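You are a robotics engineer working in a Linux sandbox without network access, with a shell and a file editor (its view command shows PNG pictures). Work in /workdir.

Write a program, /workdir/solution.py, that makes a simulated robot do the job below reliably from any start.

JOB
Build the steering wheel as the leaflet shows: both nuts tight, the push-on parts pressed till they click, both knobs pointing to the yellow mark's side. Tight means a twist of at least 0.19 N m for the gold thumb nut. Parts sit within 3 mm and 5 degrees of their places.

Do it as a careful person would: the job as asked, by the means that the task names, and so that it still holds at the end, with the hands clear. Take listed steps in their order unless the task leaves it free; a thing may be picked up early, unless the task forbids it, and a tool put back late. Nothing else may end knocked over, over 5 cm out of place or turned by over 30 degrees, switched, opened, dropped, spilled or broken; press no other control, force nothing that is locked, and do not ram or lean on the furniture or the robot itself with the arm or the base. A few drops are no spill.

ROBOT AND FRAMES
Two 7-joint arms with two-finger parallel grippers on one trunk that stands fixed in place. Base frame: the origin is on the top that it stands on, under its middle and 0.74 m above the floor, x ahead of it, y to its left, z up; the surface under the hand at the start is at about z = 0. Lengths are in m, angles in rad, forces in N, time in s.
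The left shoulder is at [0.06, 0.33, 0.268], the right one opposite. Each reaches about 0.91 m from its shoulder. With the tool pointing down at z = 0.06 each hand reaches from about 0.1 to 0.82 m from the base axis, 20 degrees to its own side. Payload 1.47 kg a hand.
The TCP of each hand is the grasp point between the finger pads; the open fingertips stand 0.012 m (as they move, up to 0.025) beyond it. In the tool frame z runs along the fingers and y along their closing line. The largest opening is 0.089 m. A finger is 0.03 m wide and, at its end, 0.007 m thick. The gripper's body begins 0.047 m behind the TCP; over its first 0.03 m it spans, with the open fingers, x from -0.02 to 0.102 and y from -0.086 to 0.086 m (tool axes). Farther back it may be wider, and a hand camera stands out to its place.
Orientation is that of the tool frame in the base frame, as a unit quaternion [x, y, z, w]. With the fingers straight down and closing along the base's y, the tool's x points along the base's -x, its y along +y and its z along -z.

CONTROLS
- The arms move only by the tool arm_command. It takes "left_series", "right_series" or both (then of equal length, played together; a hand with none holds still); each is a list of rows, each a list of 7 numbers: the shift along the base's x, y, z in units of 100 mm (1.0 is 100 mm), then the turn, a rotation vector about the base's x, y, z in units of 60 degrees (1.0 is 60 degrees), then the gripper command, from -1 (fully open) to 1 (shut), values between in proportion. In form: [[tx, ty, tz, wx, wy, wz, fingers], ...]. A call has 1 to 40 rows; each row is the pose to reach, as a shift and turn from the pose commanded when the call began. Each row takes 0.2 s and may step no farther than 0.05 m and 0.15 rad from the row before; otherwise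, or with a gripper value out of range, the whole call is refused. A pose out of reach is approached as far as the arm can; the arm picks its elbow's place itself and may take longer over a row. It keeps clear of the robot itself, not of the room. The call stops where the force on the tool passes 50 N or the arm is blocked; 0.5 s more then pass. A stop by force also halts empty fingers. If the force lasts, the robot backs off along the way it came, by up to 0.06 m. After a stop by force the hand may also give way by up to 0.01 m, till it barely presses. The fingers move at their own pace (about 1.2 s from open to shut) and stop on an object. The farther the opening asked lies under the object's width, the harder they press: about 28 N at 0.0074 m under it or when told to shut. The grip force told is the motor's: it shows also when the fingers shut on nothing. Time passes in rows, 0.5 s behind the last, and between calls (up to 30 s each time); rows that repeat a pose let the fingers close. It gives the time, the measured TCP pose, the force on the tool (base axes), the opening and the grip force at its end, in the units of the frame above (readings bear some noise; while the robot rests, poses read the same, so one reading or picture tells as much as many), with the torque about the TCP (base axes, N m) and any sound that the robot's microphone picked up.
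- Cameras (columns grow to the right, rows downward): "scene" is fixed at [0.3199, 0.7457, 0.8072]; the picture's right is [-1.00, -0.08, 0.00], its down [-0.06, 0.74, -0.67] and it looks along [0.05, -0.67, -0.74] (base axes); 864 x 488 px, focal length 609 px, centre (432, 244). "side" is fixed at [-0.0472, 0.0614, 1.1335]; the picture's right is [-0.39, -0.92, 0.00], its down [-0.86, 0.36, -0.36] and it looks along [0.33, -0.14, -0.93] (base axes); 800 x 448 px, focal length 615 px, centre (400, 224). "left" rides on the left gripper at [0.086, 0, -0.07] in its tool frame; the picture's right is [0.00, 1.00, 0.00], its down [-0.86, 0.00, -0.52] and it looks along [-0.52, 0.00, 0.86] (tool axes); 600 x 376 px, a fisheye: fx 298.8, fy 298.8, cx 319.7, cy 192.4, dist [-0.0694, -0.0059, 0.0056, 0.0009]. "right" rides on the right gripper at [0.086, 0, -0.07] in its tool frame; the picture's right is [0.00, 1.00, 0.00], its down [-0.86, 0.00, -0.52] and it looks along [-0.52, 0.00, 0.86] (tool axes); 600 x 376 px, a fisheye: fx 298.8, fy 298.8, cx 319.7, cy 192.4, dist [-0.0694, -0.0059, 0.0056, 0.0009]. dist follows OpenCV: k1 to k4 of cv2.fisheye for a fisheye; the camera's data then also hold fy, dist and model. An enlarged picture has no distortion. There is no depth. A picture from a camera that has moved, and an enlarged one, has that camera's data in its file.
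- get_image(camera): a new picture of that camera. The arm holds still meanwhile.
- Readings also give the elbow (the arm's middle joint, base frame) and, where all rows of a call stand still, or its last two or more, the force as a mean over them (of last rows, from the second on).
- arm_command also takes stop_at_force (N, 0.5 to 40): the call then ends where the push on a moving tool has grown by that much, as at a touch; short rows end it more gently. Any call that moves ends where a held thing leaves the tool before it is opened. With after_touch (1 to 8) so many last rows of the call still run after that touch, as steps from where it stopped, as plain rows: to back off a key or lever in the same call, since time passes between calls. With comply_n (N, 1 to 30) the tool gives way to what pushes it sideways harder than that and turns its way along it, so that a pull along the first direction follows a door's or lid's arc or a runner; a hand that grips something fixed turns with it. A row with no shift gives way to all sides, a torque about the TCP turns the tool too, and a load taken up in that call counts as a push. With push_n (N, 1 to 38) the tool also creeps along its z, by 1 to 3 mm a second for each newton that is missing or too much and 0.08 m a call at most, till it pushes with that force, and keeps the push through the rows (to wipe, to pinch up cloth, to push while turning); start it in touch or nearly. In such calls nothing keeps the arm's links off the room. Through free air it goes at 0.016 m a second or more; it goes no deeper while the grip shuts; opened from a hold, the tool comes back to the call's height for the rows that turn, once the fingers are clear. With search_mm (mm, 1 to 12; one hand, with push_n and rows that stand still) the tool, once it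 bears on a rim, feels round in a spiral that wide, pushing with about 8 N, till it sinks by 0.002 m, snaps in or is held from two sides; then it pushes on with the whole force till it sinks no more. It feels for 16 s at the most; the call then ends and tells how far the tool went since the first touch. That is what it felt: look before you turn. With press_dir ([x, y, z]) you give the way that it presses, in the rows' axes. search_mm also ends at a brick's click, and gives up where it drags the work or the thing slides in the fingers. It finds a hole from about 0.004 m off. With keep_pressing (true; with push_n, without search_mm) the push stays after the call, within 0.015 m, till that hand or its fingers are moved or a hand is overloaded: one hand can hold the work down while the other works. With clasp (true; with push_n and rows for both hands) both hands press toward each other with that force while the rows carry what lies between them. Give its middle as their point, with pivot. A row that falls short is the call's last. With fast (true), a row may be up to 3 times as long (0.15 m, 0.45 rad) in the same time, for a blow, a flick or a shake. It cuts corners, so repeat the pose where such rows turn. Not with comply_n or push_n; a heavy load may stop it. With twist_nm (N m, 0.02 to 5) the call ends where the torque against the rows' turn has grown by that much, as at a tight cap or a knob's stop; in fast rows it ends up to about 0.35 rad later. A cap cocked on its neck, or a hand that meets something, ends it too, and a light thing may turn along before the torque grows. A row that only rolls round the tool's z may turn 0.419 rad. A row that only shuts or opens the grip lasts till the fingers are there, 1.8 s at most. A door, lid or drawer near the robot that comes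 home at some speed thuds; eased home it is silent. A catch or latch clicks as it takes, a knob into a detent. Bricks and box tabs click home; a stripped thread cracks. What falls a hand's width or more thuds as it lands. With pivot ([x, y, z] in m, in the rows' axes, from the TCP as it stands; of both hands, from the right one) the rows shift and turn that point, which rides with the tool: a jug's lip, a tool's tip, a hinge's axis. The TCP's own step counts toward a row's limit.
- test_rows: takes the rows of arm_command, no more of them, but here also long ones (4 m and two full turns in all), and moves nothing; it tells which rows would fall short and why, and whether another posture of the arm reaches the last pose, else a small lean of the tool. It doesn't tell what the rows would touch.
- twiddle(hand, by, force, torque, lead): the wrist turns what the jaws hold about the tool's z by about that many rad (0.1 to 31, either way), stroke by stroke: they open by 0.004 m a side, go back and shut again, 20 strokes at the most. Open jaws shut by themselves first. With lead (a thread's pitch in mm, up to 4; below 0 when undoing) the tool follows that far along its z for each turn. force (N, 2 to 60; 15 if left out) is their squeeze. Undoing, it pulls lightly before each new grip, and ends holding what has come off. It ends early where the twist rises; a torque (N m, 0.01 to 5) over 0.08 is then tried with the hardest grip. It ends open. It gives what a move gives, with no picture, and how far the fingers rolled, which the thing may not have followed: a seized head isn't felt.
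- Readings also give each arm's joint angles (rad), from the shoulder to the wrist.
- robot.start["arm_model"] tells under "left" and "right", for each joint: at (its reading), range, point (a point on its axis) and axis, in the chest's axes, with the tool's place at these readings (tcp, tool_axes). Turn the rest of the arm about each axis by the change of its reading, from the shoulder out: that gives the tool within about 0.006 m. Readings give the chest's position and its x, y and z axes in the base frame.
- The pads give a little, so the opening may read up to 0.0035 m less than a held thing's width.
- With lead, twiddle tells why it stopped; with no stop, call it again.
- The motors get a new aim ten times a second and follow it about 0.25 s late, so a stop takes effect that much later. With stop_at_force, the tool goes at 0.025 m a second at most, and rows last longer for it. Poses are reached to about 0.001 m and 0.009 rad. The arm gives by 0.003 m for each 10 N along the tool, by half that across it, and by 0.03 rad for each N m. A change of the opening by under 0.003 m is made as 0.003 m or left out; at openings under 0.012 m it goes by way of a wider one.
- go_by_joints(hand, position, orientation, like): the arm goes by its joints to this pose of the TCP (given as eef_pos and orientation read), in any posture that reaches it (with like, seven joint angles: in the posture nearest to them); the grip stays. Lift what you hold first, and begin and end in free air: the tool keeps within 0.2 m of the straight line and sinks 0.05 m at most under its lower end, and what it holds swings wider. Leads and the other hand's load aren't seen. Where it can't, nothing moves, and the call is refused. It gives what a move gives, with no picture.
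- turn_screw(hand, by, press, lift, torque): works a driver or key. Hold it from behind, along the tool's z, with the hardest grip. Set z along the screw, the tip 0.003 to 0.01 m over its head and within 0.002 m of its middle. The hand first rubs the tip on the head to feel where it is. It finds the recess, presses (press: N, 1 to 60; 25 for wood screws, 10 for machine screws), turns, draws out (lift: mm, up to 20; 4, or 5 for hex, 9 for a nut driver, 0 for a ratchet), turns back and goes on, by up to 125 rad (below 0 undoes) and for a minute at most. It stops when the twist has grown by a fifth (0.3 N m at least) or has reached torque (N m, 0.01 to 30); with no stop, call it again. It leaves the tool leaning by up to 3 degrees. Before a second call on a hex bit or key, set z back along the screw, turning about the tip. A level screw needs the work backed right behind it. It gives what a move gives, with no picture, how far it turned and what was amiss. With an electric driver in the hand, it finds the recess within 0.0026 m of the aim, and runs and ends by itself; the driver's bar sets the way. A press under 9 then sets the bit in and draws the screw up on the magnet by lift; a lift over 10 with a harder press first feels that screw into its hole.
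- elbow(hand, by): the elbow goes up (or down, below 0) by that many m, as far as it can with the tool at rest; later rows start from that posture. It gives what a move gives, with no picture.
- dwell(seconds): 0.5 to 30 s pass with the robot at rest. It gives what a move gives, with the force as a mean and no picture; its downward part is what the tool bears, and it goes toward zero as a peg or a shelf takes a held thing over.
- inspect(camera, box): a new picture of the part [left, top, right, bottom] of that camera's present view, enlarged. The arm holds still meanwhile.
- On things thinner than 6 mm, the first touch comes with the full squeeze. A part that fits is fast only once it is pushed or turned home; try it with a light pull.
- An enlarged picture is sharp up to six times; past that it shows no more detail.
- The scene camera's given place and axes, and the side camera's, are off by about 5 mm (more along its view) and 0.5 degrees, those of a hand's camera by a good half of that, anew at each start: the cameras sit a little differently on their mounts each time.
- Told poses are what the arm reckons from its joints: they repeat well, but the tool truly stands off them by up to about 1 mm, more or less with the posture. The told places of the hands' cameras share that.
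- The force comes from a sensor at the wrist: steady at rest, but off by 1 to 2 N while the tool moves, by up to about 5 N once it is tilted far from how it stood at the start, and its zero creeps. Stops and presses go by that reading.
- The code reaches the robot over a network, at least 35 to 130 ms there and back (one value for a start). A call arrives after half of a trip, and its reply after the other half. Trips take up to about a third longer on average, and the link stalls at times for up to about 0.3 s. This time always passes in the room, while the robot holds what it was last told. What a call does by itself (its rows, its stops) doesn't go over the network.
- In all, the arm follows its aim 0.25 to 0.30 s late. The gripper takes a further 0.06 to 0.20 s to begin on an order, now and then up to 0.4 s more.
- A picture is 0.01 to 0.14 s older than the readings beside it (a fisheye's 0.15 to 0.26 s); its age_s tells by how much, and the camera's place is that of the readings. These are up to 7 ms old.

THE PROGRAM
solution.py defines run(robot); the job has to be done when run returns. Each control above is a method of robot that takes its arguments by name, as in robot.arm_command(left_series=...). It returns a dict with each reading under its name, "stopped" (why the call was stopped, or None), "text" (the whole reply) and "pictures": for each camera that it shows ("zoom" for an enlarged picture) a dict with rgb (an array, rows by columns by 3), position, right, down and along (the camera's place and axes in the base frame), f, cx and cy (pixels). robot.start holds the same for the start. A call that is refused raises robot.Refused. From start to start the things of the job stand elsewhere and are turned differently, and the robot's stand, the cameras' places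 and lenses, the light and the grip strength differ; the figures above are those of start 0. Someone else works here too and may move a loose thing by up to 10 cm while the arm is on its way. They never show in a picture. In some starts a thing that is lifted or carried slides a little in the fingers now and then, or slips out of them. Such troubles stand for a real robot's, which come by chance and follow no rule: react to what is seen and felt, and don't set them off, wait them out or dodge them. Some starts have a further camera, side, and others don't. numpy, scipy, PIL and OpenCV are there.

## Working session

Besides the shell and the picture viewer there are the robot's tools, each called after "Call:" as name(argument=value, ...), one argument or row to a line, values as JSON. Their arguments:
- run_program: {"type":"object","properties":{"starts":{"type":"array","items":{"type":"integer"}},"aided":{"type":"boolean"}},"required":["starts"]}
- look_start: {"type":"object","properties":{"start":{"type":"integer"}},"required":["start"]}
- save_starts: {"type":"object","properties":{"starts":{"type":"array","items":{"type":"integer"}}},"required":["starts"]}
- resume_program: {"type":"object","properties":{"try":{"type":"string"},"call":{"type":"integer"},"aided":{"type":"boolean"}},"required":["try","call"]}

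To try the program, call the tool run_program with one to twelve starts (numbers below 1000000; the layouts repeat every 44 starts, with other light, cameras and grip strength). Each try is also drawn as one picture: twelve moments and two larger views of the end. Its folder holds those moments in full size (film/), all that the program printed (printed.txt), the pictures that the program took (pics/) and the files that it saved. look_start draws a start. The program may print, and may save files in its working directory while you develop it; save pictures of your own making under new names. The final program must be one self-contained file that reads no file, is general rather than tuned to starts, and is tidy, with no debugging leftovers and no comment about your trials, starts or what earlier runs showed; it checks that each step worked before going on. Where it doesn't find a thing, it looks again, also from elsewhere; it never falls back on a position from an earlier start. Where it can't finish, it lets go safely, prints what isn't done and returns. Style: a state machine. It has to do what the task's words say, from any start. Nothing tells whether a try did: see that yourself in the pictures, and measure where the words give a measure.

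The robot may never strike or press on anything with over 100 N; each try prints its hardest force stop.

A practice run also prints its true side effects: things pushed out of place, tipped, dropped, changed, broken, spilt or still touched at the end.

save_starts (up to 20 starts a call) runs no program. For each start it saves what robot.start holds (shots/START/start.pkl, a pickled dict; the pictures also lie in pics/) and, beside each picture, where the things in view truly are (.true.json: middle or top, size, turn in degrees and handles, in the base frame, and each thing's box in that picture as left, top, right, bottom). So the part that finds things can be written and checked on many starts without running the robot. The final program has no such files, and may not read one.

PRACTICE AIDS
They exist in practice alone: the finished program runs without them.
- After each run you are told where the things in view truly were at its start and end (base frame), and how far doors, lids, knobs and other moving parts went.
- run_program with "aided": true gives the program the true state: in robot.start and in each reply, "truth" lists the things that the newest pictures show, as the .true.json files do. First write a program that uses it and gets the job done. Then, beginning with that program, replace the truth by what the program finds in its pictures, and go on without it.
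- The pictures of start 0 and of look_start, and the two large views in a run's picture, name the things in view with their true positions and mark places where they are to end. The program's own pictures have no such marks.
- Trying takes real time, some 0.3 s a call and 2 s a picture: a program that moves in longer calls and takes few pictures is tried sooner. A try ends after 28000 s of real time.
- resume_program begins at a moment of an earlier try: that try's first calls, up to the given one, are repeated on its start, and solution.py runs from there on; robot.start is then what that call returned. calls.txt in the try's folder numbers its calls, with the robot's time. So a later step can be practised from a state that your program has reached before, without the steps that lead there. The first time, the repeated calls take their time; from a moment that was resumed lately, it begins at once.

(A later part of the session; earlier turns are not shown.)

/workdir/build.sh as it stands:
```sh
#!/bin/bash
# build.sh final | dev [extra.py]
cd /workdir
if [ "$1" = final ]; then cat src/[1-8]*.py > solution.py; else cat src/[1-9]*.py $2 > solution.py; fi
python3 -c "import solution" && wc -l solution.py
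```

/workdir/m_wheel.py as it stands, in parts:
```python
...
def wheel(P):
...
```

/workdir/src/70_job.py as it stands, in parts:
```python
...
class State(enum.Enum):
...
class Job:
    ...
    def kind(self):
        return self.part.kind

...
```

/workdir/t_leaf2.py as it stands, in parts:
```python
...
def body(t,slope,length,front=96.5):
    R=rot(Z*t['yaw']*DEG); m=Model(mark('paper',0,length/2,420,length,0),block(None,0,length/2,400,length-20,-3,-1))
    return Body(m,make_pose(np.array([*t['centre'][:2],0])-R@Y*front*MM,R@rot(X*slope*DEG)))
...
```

View /workdir/v/m136.png

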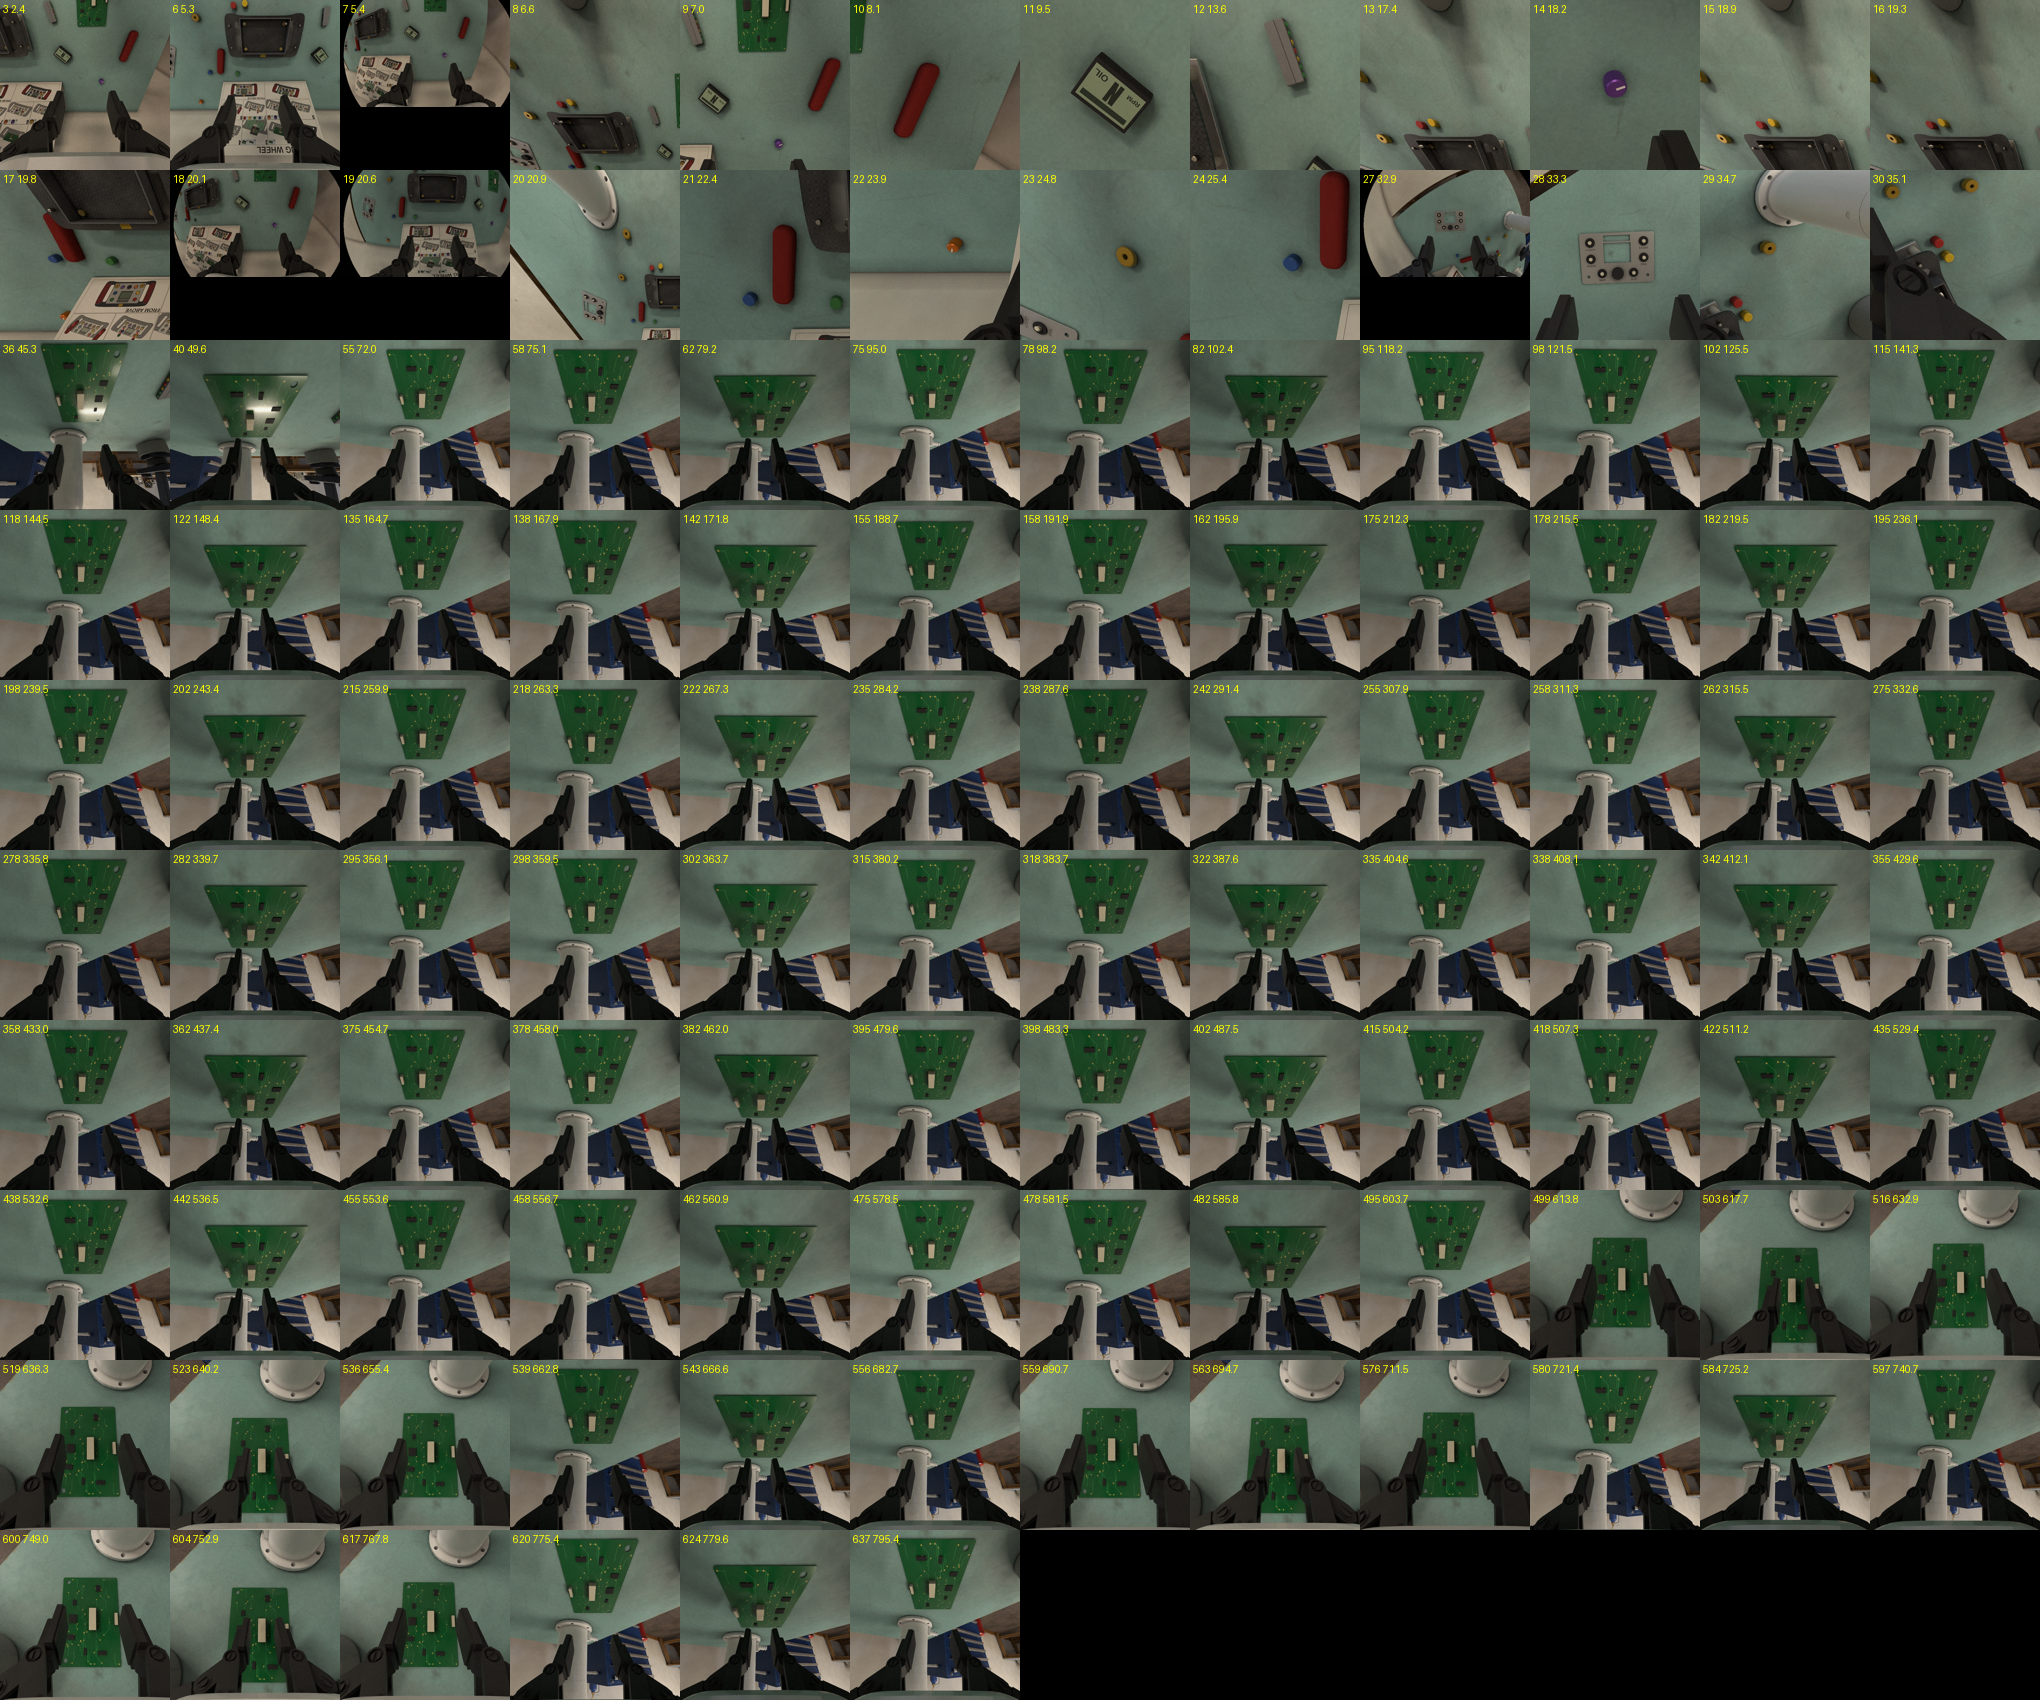

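View /workdir/v/m142.png

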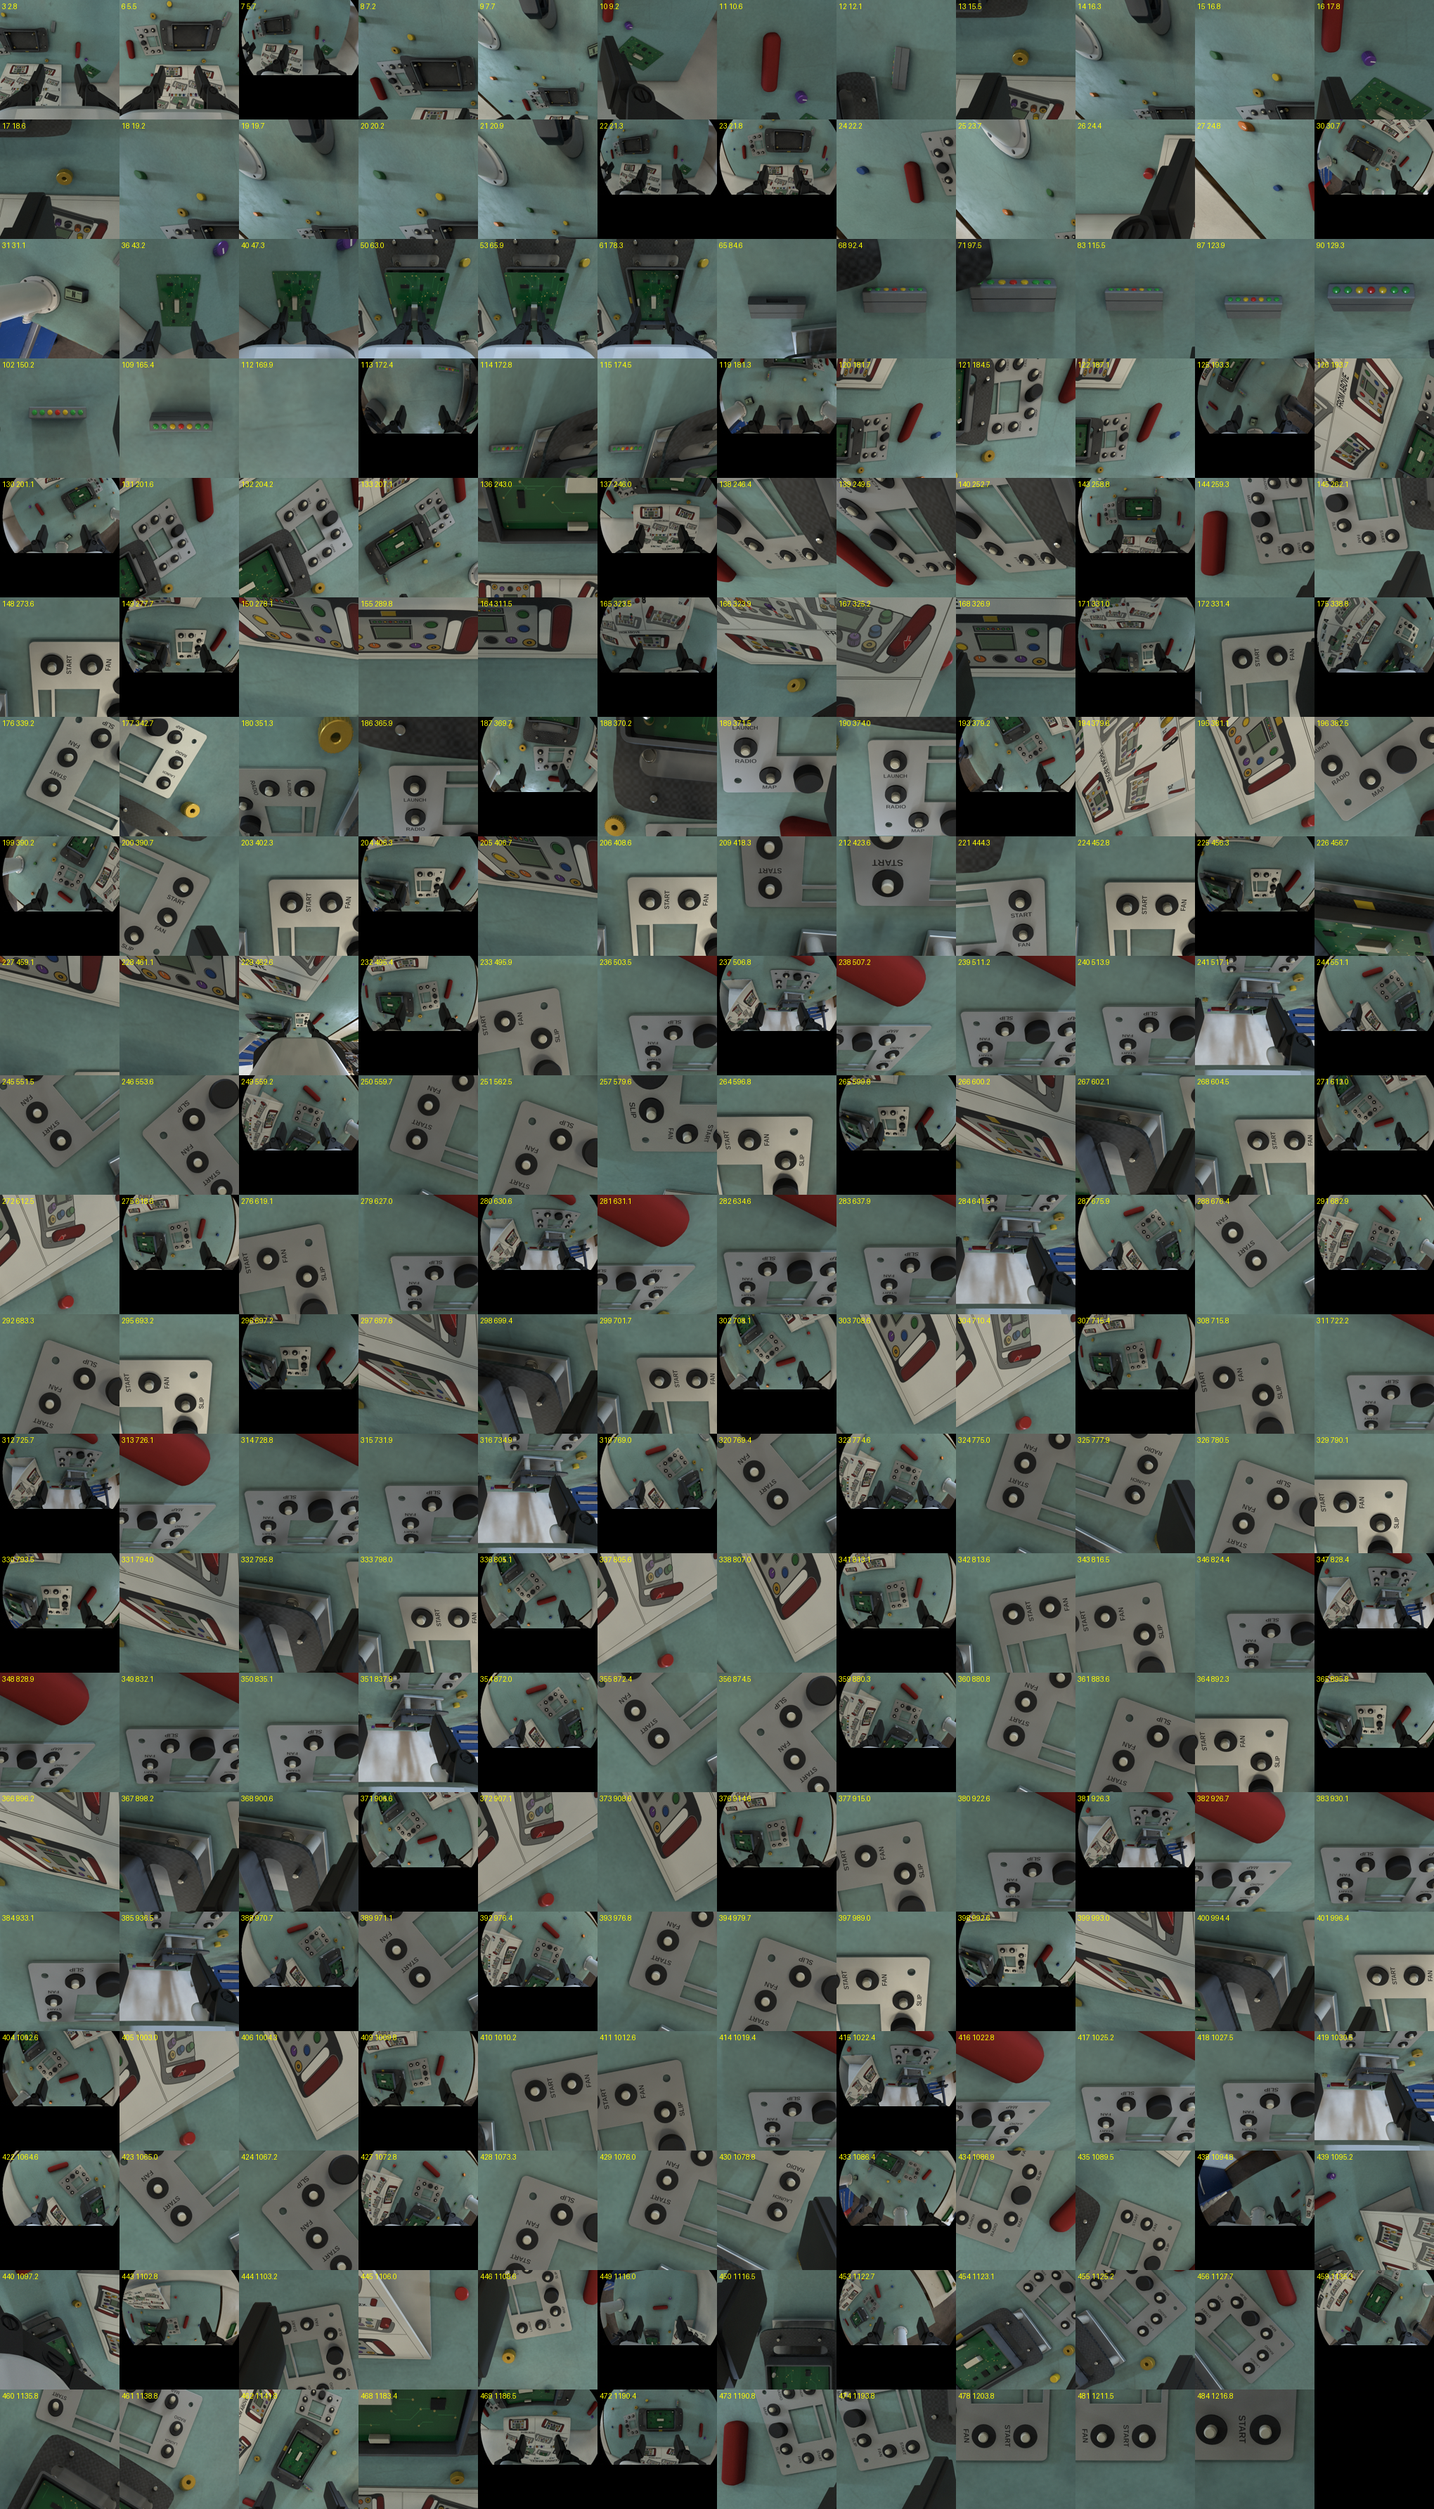

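```bash
cd /workdir; cat src/65_scout.py; cat > x/stop2.py <<'E'
def _stop(job, st):
    w = job.world
    if st in (State.PLAN, State.FIND):
        _os.makedirs('worlds', exist_ok=True)
        _pk.dump(dict(parts=[(p.kind.name, p.body and p.body.pose, p.seat) for p in w.parts], wheel=w.wheel.pose, leaflet=w.leaflet and w.leaflet.pose,
                      bare=w.bare, extent=w.extent, ghosts=job.scout.ghosts, readings={k: v for k, v in job.arm.readings.items() if k not in ('pictures',)}), open(f"worlds/{DEV['n']:04d}.pkl", 'wb'))
    if job.arm.readings['clock'] > 250 or (job.part and job.kind.name == 'circuit board' and st is State.GRASP and job.way.turn is None): return State.DONE
DEV['stop'] = _stop
E
./build.sh dev x/stop2.py
```

```text
# ---------------------------------------------------------------- looking round

WHEEL_TINT = (-0.76, 0.19, 0.02)
ON_TABLE = doubts(20, 0.05, 0.05, 8)
SPOTS = np.pad(FLOOR[::10, ::10].reshape(-1, 2), ((0, 0), (0, 1)))


def shows_mark(view, wheel):
    """Whether the yellow mark is seen on the side where the wheel is believed to have it."""
    points = apply(wheel.pose, np.array([(0, 68, 47), (-22, 68, 47), (22, 68, 47)]) * MM)
    pixels = view.project(points)
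    colours = logs(sample(view.rgb, pixels[None])[0])
    return view.shows(pixels).all() and ((colours[0] - colours[1:]) @ LOOKS['yellow'][:3]).min() > 1.2


class Scout:
    """Finds the wheel, the leaflet and the loose parts with the hand cameras."""

    def __init__(self, world, planner):
        self.world, self.planner, self.leaflet_evidence = world, planner, 0.0
        self.start_over()

    def start_over(self):
        self.lost = None            # the kind of a part that has gone astray; it may lie anyhow, also on the wheel
        self.ghosts = []            # places on the wheel where it seemed to lie, but didn't
        self.used = set()           # poses that it has been looked for from

    def unready(self):
        """The arms whose cameras haven't measured the table's colour yet, by which they judge all other colours."""
        return [arm for arm in self.planner.arms if arm.table_hue is None]

    def knows_room(self):
        return self.world.leaflet and not self.unready()

    def knows_all(self):
        return self.knows_room() and not any(map(self.world.missing, KINDS))

    def search(self, done, weights, most, arms=(), focus=None):
        """Looks until done tells so: from where these arms are, then from wherever most of the unseen weight shows.
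        With a focus, the views are aimed at that point."""
        ready = [arm for arm in arms if arm.aim.tobytes() not in self.used]
        for _ in range(most):
            if done():
                break
            try:
                arm = ready.pop(0) if ready else self.go_and_see(weights, focus)
                self.used.add(arm.aim.tobytes())
                weights *= np.where(self.in_sight(arm, arm.pose), 0.15, 1)
                self.examine(arm)
            except (Blocked, self.planner.arms[0].robot.Refused):
                continue
        return done()

    def seek(self, kind, done, arm, last_seen):
        """Searches for a lost part: round the place where it was last seen, over the table and on the wheel."""
        self.lost, weights, top = kind, np.ones(len(SPOTS)), apply(self.world.wheel.pose, Z * 0.06)
        rounds = [(5, None), (3, top), (12, None), (3, top)]
        if last_seen is not None:
            weights += 50 * np.exp(-(norm((SPOTS - last_seen)[:, :2]) / 0.15) ** 2)
            over_wheel = self.world.wheel.distance(last_seen) < 0.06 and last_seen[2] > 0.04
            rounds.insert(0, (3, top if over_wheel else last_seen * (1, 1, 0)))
        return any(self.search(done, weights, most, [arm], focus) for most, focus in rounds)

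    def viewpoints(self, arm):
        """Poses to look from; they keep close to the shoulder until it is known what stands on the table."""
        radii = (0.25, 0.4, 0.55) if self.world.leaflet else (0.25,)
        bearings, yaws = np.arange(-120, 121, 30) * DEG, np.array([90, 180, 270]) * DEG
        for radius, bearing, yaw in itertools.product(radii, bearings, yaws):
            place = arm.chain.shoulder + rot(Z * bearing) @ X * radius
            if place[0] > 0 and (not self.world.walls or self.world.walls.distance(place) > 0.15):
                yield at_height(make_pose(place, tool_axes(bearing + yaw, 20 * DEG)), 0.36)

    def lookouts(self, arm, focus):
        """Poses from which the arm's camera looks down on the point, turned all ways."""
        for yaw in heading(self.world.table_frame()[:3, 1]) + np.arange(0, FULL, 60 * DEG):
            pose = make_pose(axes=tool_axes(yaw, 20 * DEG))
            lens = arm.lens.carried(pose)
            yield moved(pose, focus - lens.eye - 0.32 * (lens.axes[2] - 0.14 * lens.axes[1]))

    def in_sight(self, arm, pose):
        """Which spots of the table the arm's camera shows well from this pose."""
        lens, points = arm.lens.carried(pose), SPOTS + Z * 0.01
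        seen = lens.shows(lens.project(points), 25) & (norm((points - lens.eye)[:, :2]) < 1.1 * lens.eye[2])
        seen[seen] = ~lens.hidden(points[seen], self.world.fixtures())
        return seen

    def go_and_see(self, weights, focus):
        if self.world.extent:
            weights = weights * np.where(self.world.on_table(SPOTS), 1, 0.3 * self.world.on_table(SPOTS, -0.12))
        options = []
        for arm in self.unready() or self.planner.arms:
            for pose in self.viewpoints(arm) if focus is None else self.lookouts(arm, focus):
                if pose.tobytes() not in self.used:
                    effort = 1 + apart(arm.pose, pose) + 0.1 * angle_between(arm.pose, pose)
                    options.append((weights[self.in_sight(arm, pose)].sum() / effort, arm, pose))
        for _, arm, pose in sorted(options, key=lambda option: -option[0])[:20]:
            self.used.add(pose.tobytes())
            if self.planner.has_room(arm, pose) and self.planner.travel(arm, pose):
                return arm
        raise Blocked

    def examine(self, arm):
        """Takes a wide picture, and enlarged ones of whatever in it may be a missing thing."""
        world, idle = self.world, self.planner.other(arm)
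        view = arm.look()
        view.blockers += [world.stand, self.planner.arm_body(idle, idle.joints)]
        if not world.wheel:
            self.find_wheel(arm, Plan(view, 46 * MM))
        if world.wheel:
            self.find_leaflet(view)
            plan = Plan(view, covered=world.fixtures())
            arm.table_hue = plan.table_hue
            world.add_table(plan.bare)
            self.find_parts(arm, plan)
            middle = world.wheel.middle
            in_full_view = view.shows(view.project(middle), 90) and norm(view.eye - middle) < 0.5
            if self.lost and world.missing(self.lost) and in_full_view:
                self.find_on_wheel(arm, self.lost)

    def find_wheel(self, arm, plan):
        for _, place in plan.leads(WHEEL_TINT, 0.07, WHEEL.span, count=2):
            rough = settle(plan.view, Body(WHEEL, make_pose(place * (1, 1, 0))), 0.06, HALF, [], ON_TABLE)
            if rough.holds(0.5, 0.45):
                view = arm.zoom(rough.body.middle, WHEEL.span)
                match = fit(view, rough.body, ON_TABLE, 6 * MM)
                if match.holds(0.5, 0.5) and shows_mark(view, match.body):
                    return self.world.place_wheel(match.body.pose)

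    def find_leaflet(self, view):
        """The leaflet leans behind the wheel; the view that shows most of it tells where."""
        guess = Body(LEAFLET, self.world.table_frame() @ make_pose(Y * 0.18, rot(X * LEAFLET_SLOPE)))
        match = settle(view, guess, 0.16, 15 * DEG, [self.world.wheel], ON_TABLE)
        if match.holds(0.5, 0.4) and match.evidence > self.leaflet_evidence:
            self.world.leaflet, self.leaflet_evidence = match.body, match.evidence

    def find_parts(self, arm, plan):
        """Seeks the missing parts on the table, the large ones first."""
        world = self.world
        for kind in sorted(KINDS, key=lambda kind: -kind.model.span):
            known = [part.body for part in world.parts if part.body] + world.assembly()[1:]
            span, reach = kind.model.span, max(0.7 * kind.model.span, 0.018)
            known = [body for body in known if kind is not self.lost or body.model.span < 2 * span]
            for _, place in plan.leads(kind.tint, kind.blob * MM, span, known) if world.missing(kind) else ():
                if world.missing(kind) and world.on_table(place, 0.01):
                    view = arm.zoom(place, span + reach)
                    sought = (view, kind, place * (1, 1, 0), reach, world.bodies())
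                    if kind is self.lost:
                        match = recognise(*sought)
                    else:
                        match = right_way_round(view, kind, foremost(rests(*sought)))
                    self.take_note(view, kind, match)

    def find_on_wheel(self, arm, kind):
        """Seeks a part that has fallen on the wheel, patch by patch."""
        world, reach = self.world, max(0.7 * kind.model.span, 0.025)
        view = arm.zoom(apply(world.wheel.pose, Z * 0.06), WHEEL.span + 0.02)
        across, along = (np.linspace(-half, half, int(1.4 * half / reach) + 2) for half in (0.13, 0.07))
        patches = [[match for match in rests(view, kind, place, reach, []) if hue_fits(view, kind, match.body)]
                   for place in apply(world.wheel.pose, list(itertools.product(across, along, [0.06])))]
        patches = sorted(filter(None, patches), key=lambda matches: -foremost(matches).evidence)[:8]
        matches = [askew(view, matches, world.bodies()) for matches in patches]
        for match in sorted(matches, key=lambda match: -match.evidence * (0.7 if leans(match.body) else 1)):
            self.take_note(view, kind, right_way_round(view, kind, match))

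    def credible(self, view, kind, match, support, share):
        """Whether a match is sound and of the kind's colour. On the wheel, where much looks alike, it takes more."""
        body, known = match.body, self.world.assembly()
        if body.raised and (match.support < 0.65 or mistaken(view, body, known)):
            return False
        return match.holds(support, share) and hue_fits(view, kind, body)

    def take_note(self, view, kind, match):
        """Notes a missing part, if the match is credible, lies clear of all that is known and has no better rival."""
        world, body = self.world, match.body
        if not (world.missing(kind) and self.credible(view, kind, match, 0.6, 0.55)):
            return
        known = [other for other in world.bodies() if other is not world.leaflet]
        crown = body.middle + (body.middle - body.footing) / 2
        if min(other.distance(crown) for other in known) < 0 or (body.raised and view.hidden(crown[None], known)[0]):
            return
        if any(norm(body.middle - ghost) < 0.015 for ghost in self.ghosts):
            return
        rivals = [rival for rival in KINDS if rival is not kind and 0.7 < rival.model.span / kind.model.span < 1.4
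                  and hue_fits(view, rival, body)]
        if all(foremost(rests(view, rival, body.footing, 5 * MM, world.bodies())).evidence < match.evidence
               for rival in rivals):
            world.missing(kind)[0].body = body


2263 solution.py
```

Call:
run_program(
  starts=[136,142],
  aided=true,
)

```text
start 136: the program ran to its end; ended at 49 s after 39 calls; force stops 0; side effects: none; picture: runs/045_start136/film.png
truly, at the start (base frame, m): green circuit board middle [0.231, 0.288, 0.006], turned 1.0 degrees; aluminium face plate middle [0.417, -0.524, 0.008], turned 152.0 degrees; dash display middle [0.404, 0.177, 0.01], turned -132.0 degrees; shift light bar middle [0.266, 0.153, 0.006], turned -166.0 degrees; gold thumb nut middle [0.139, -0.253, 0.008], turned 95.0 degrees; gold thumb nut middle [0.267, -0.314, 0.008], turned 66.0 degrees; orange knob middle [0.67, -0.416, 0.009], turned -110.0 degrees; purple knob middle [0.53, 0.342, 0.009], turned 23.0 degrees; red button cap middle [0.234, -0.174, 0.007], turned 77.0 degrees; yellow button cap middle [0.229, -0.136, 0.007], turned -109.0 degrees; green button cap middle [0.49, -0.186, 0.007], turned -11.0 degrees; blue button cap middle [0.484, -0.318, 0.007], turned 23.0 degrees; red hand grip middle [0.376, 0.432, 0.01], turned 78.0 degrees; red hand grip middle [0.433, -0.256, 0.01], turned 78.0 degrees; carbon wheel plate middle [0.331, -0.07, 0.044], turned -90.0 degrees; leaflet middle [0.633, -0.054, 0.133], turned -89.0 degrees
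truly, at the end (base frame, m): green circuit board middle [0.231, 0.288, 0.006], turned 1.0 degrees; aluminium face plate middle [0.417, -0.524, 0.008], turned 152.0 degrees; dash display middle [0.404, 0.177, 0.01], turned -132.0 degrees; shift light bar middle [0.266, 0.153, 0.006], turned -166.0 degrees; gold thumb nut middle [0.139, -0.253, 0.008], turned 95.0 degrees; gold thumb nut middle [0.267, -0.314, 0.008], turned 66.0 degrees; orange knob middle [0.67, -0.416, 0.009], turned -110.0 degrees; purple knob middle [0.53, 0.342, 0.009], turned 23.0 degrees; red button cap middle [0.234, -0.174, 0.007], turned 77.0 degrees; yellow button cap middle [0.229, -0.136, 0.007], turned -109.0 degrees; green button cap middle [0.49, -0.186, 0.007], turned -11.0 degrees; blue button cap middle [0.484, -0.318, 0.007], turned 23.0 degrees; red hand grip middle [0.376, 0.432, 0.01], turned 78.0 degrees; red hand grip middle [0.433, -0.256, 0.01], turned 78.0 degrees; carbon wheel plate middle [0.331, -0.07, 0.044], turned -90.0 degrees

start 142: the program ran to its end; ended at 260 s after 166 calls; force stops 0; side effects: none; picture: runs/045_start142/film.png
truly, at the start (base frame, m): green circuit board middle [0.656, 0.437, 0.006], turned -121.0 degrees; aluminium face plate middle [0.416, -0.231, 0.008], turned 5.0 degrees; dash display middle [0.127, 0.221, 0.01], turned 106.0 degrees; shift light bar middle [0.309, 0.146, 0.006], turned -10.0 degrees; gold thumb nut middle [0.296, -0.186, 0.008], turned 177.0 degrees; gold thumb nut middle [0.538, 0.086, 0.008], turned -88.0 degrees; orange knob middle [0.26, -0.454, 0.009], turned -41.0 degrees; purple knob middle [0.53, 0.376, 0.009], turned -6.0 degrees; red button cap middle [0.665, -0.272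, 0.007], turned -1.0 degrees; yellow button cap middle [0.253, -0.11, 0.007], turned -159.0 degrees; green button cap middle [0.202, -0.257, 0.007], turned -83.0 degrees; blue button cap middle [0.426, -0.47, 0.007], turned 150.0 degrees; red hand grip middle [0.456, 0.305, 0.01], turned -86.0 degrees; red hand grip middle [0.462, -0.352, 0.01], turned 77.0 degrees; carbon wheel plate middle [0.381, -0.02, 0.044], turned -90.0 degrees; leaflet middle [0.672, -0.017, 0.133], turned -91.0 degrees
truly, at the end (base frame, m): green circuit board middle [0.377, -0.02, 0.056], turned -90.0 degrees; aluminium face plate middle [0.416, -0.231, 0.008], turned 5.0 degrees; dash display middle [0.175, 0.073, 0.01], turned 106.0 degrees; shift light bar middle [0.421, -0.02, 0.062], turned -90.0 degrees; gold thumb nut middle [0.296, -0.186, 0.008], turned 177.0 degrees; gold thumb nut middle [0.538, 0.086, 0.008], turned -88.0 degrees; orange knob middle [0.26, -0.454, 0.009], turned -41.0 degrees; purple knob middle [0.53, 0.376, 0.009], turned -6.0 degrees; red button cap middle [0.665, -0.272, 0.007], turned -1.0 degrees; yellow button cap middle [0.253, -0.11, 0.007], turned -159.0 degrees; green button cap middle [0.202, -0.257, 0.007], turned -83.0 degrees; blue button cap middle [0.426, -0.47, 0.007], turned 150.0 degrees; red hand grip middle [0.456, 0.305, 0.01], turned -86.0 degrees; red hand grip middle [0.462, -0.352, 0.01], turned 77.0 degrees; carbon wheel plate middle [0.381, -0.02, 0.044], turned -90.0 degrees
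```

```bash
cd /workdir; sed -E 's/ q\[[^]]*\]//; s/ +/ /g' runs/045_start136/log.txt | grep -vE "^ [0-9]+ t[0-9]" | cut -c1-220 | head -70; ls runs/045_start136/worlds runs/045_start142/worlds
```

```text
== SURVEY None None t0 real 0
 fit #3 sh1.00 su0.85 ev32 other [350.2 266.9 403.2] y179.9 t179.9
 fit #6 sh1.00 su0.83 ev32 other [352.8 -96. 436.9] y-180.0 t180.0
 settle #7 sh0.93 su0.71 ev456 wheel [327.6 -72.6 44. ] y-90.0 t0.0 ERR [-3.4 -2.6 0. ] y-0.0 T0
 fit #8 sh1.00 su0.61 ev369 wheel [327.5 -73.9 44.1] y-90.1 t0.3 ERR [-3.5 -3.9 0.1] y-0.1 T0
 settle #7 sh0.48 su0.71 ev281 leaflet [633.5 -56.7 132.5] y-89.3 t62.0 ERR [ 0.5 -2.7 -0.5] y-0.3 T0
 rests #9 sh0.55 su0.82 ev485 circuit board [227.8 286.5 6. ] y0.6 t0.0 ERR [-3.2 -1.5 0. ] y-0.4 T0
 NOTED circuit board [227.8 286.5 6. ] y0.6 t0.0 ERR [-3.2 -1.5 0. ] y-0.4 T0
 rests #10 sh1.00 su0.93 ev260 hand grip [372.6 429. 10. ] y77.7 t0.0 ERR [-3.4 -3. 0. ] y-0.3 T0
 NOTED hand grip [372.6 429. 10. ] y77.7 t0.0 ERR [-3.4 -3. 0. ] y-0.3 T0
 rests #11 sh1.00 su0.99 ev559 display [401.5 175.2 10.1] y-131.5 t0.1 ERR [-2.5 -1.8 0.1] y0.5 T0
 rests #11 sh1.00 su0.21 ev-120 light bar [400.6 178.6 5.5] y48.4 t90.0 ERR [134.6 25.6 -0.5] y-145.6 T90
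 NOTED display [401.5 175.2 10.1] y-131.5 t0.1 ERR [-2.5 -1.8 0.1] y0.5 T0
 rests #12 sh1.00 su0.79 ev162 light bar [262.6 150.4 5.5] y-165.6 t90.0 ERR [-3.4 -2.6 -0.5] y0.4 T90
 rests #12 sh1.00 su0.29 ev-91 display [264.1 150.4 21. ] y14.3 t90.0 ERR [-139.9 -26.6 11. ] y146.3 T0
 NOTED light bar [262.6 150.4 5.5] y-165.6 t90.0 ERR [-3.4 -2.6 -0.5] y0.4 T90
 rests #13 sh1.00 su0.65 ev35 orange knob [ 225.4 -136.9 10.3] y79.7 t90.0 ERR [-444.6 279.1 1.3] y-170.3 T0
 hue fails orange knob
 rests #14 sh1.00 su0.95 ev131 purple knob [526.5 340.3 9.1] y23.3 t0.0 ERR [-3.5 -1.7 0.1] y0.3 T0
 pointing purple knob [526.5 340.3 9.1] y23.3 t0.0 ERR [-3.5 -1.7 0.1] y0.3 T0
 NOTED purple knob [526.5 340.3 9.1] y23.3 t0.0 ERR [-3.5 -1.7 0.1] y0.3 T0
 rests #15 sh1.00 su0.41 ev-23 thumb nut [ 227.8 -138.5 7.5] y-2.8 t0.0 ERR [ 88.8 114.5 -0.5] y-97.8 T0
 rests #16 sh1.00 su0.96 ev93 yellow cap [ 224.9 -141.3 6.5] y-1.2 t0.0 ERR [-4.1 -5.3 -0.5] y107.8 T0
 rests #16 sh1.00 su0.40 ev-27 thumb nut [ 227.9 -138.5 7.5] y-3.0 t0.0 ERR [ 88.9 114.5 -0.5] y-98.0 T0
 NOTED yellow cap [ 224.9 -141.3 6.5] y-1.2 t0.0 ERR [-4.1 -5.3 -0.5] y107.8 T0
 rests #17 sh1.00 su0.99 ev82 green cap [ 488.2 -190.8 6.5] y-3.6 t0.0 ERR [-1.8 -4.8 -0.5] y7.4 T0
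 NOTED green cap [ 488.2 -190.8 6.5] y-3.6 t0.0 ERR [-1.8 -4.8 -0.5] y7.4 T0
 settle #18 sh0.48 su0.72 ev285 leaflet [633.5 -56.7 132.5] y-89.3 t62.0 ERR [ 0.5 -2.7 -0.5] y-0.3 T0
 settle #19 sh0.57 su0.74 ev400 leaflet [636.6 -53.6 132.5] y-89.2 t62.0 ERR [ 3.6 0.4 -0.5] y-0.2 T0
 rests #20 sh1.00 su0.54 ev121 face plate [ 419.5 -524. 7.5] y152.4 t0.0 ERR [ 2.5 0. -0.5] y0.4 T0
 rests #21 sh1.00 su0.94 ev238 hand grip [ 433.4 -255.2 10. ] y-101.7 t0.0 ERR [0.4 0.8 0. ] y-179.7 T0
 NOTED hand grip [ 433.4 -255.2 10. ] y-101.7 t0.0 ERR [0.4 0.8 0. ] y-179.7 T0
 rests #22 sh1.00 su0.94 ev105 orange knob [ 673.3 -415.2 9.1] y-110.1 t0.0 ERR [3.3 0.8 0.1] y-0.1 T0
 pointing orange knob [ 673.3 -415.2 9.1] y-110.6 t0.0 ERR [3.3 0.8 0.1] y-0.6 T0
 rests #22 sh1.00 su0.37 ev-26 thumb nut [ 671.5 -411.8 7.5] y-1.0 t0.0 ERR [404.5 -97.8 -0.5] y-67.0 T0
 NOTED orange knob [ 673.3 -415.2 9.1] y-110.6 t0.0 ERR [3.3 0.8 0.1] y-0.6 T0
 rests #23 sh1.00 su0.93 ev81 thumb nut [ 268.4 -314.6 7.5] y-0.7 t0.0 ERR [ 1.4 -0.6 -0.5] y-66.7 T0
 rests #23 sh1.00 su0.33 ev-27 yellow cap [ 267.4 -316.9 9.5] y174.5 t90.0 ERR [ 38.4 -180.9 2.5] y-76.5 T0
 NOTED thumb nut [ 268.4 -314.6 7.5] y-0.7 t0.0 ERR [ 1.4 -0.6 -0.5] y-66.7 T0
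 rests #24 sh1.00 su0.95 ev64 blue cap [ 485.7 -317.9 6.5] y0.5 t0.0 ERR [ 1.7 0.1 -0.5] y-22.5 T0
 NOTED blue cap [ 485.7 -317.9 6.5] y0.5 t0.0 ERR [ 1.7 0.1 -0.5] y-22.5 T0
 settle #27 sh0.19 su0.88 ev162 leaflet [633.6 -51.2 132.4] y-89.2 t62.0
 rests #28 sh1.00 su0.95 ev1135 face plate [ 416.5 -522.8 7.5] y152.4 t0.0 ERR [-0.5 1.2 -0.5] y0.4 T0
 NOTED face plate [ 416.5 -522.8 7.5] y152.4 t0.0 ERR [-0.5 1.2 -0.5] y0.4 T0
 rests #29 sh0.97 su0.99 ev95 thumb nut [ 137. -253.4 12. ] y36.3 t90.0 ERR [-2. -0.4 4. ] y-58.7 T0
 rests #29 sh0.93 su0.44 ev-9 yellow cap [ 132.1 -251.3 6.5] y0.7 t0.0 ERR [ -96.9 -115.3 -0.5] y109.7 T0
 NOTED thumb nut [ 137. -253.4 12. ] y36.3 t90.0 ERR [-2. -0.4 4. ] y-58.7 T0
 rests #30 sh1.00 su0.96 ev72 red cap [ 232.1 -173. 6.5] y1.4 t0.0 ERR [-1.9 1. -0.5] y-75.6 T0
 NOTED red cap [ 232.1 -173. 6.5] y1.4 t0.0 ERR [-1.9 1. -0.5] y-75.6 T0
 eye [array([-2.3, -0.9, -0.4]), array([-0.6, -2.9, 2.1])] missing [] (array([-0.6, -0.4]), array([0.6, 0.4]))
== CHOOSE None None t32 real 97
== PLAN circuit board (0, 0) t32 real 97
 plan left cost 1.6 turn None open 28 from [-179.4 -30. ] to [ 77. -138.3 32.4] [-119.4 -30. ] 0.9s
== APPROACH circuit board (0, 0) t32 real 98
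 recognise #35 sh1.00 su0.66 ev381 circuit board [230. 288. 6.] y0.6 t0.1 ERR [-1. 0. 0.] y-0.4 T0
 recognise #39 sh0.98 su0.69 ev411 circuit board [229.4 287.7 6. ] y0.5 t0.3 ERR [-1.6 -0.3 0. ] y-0.5 T0
== GRASP circuit board (0, 0) t49 real 126
runs/045_start136/worlds:
0030.pkl

runs/045_start142/worlds:
0031.pkl
0058.pkl
0062.pkl
0080.pkl
0099.pkl
0134.pkl
0156.pkl
```

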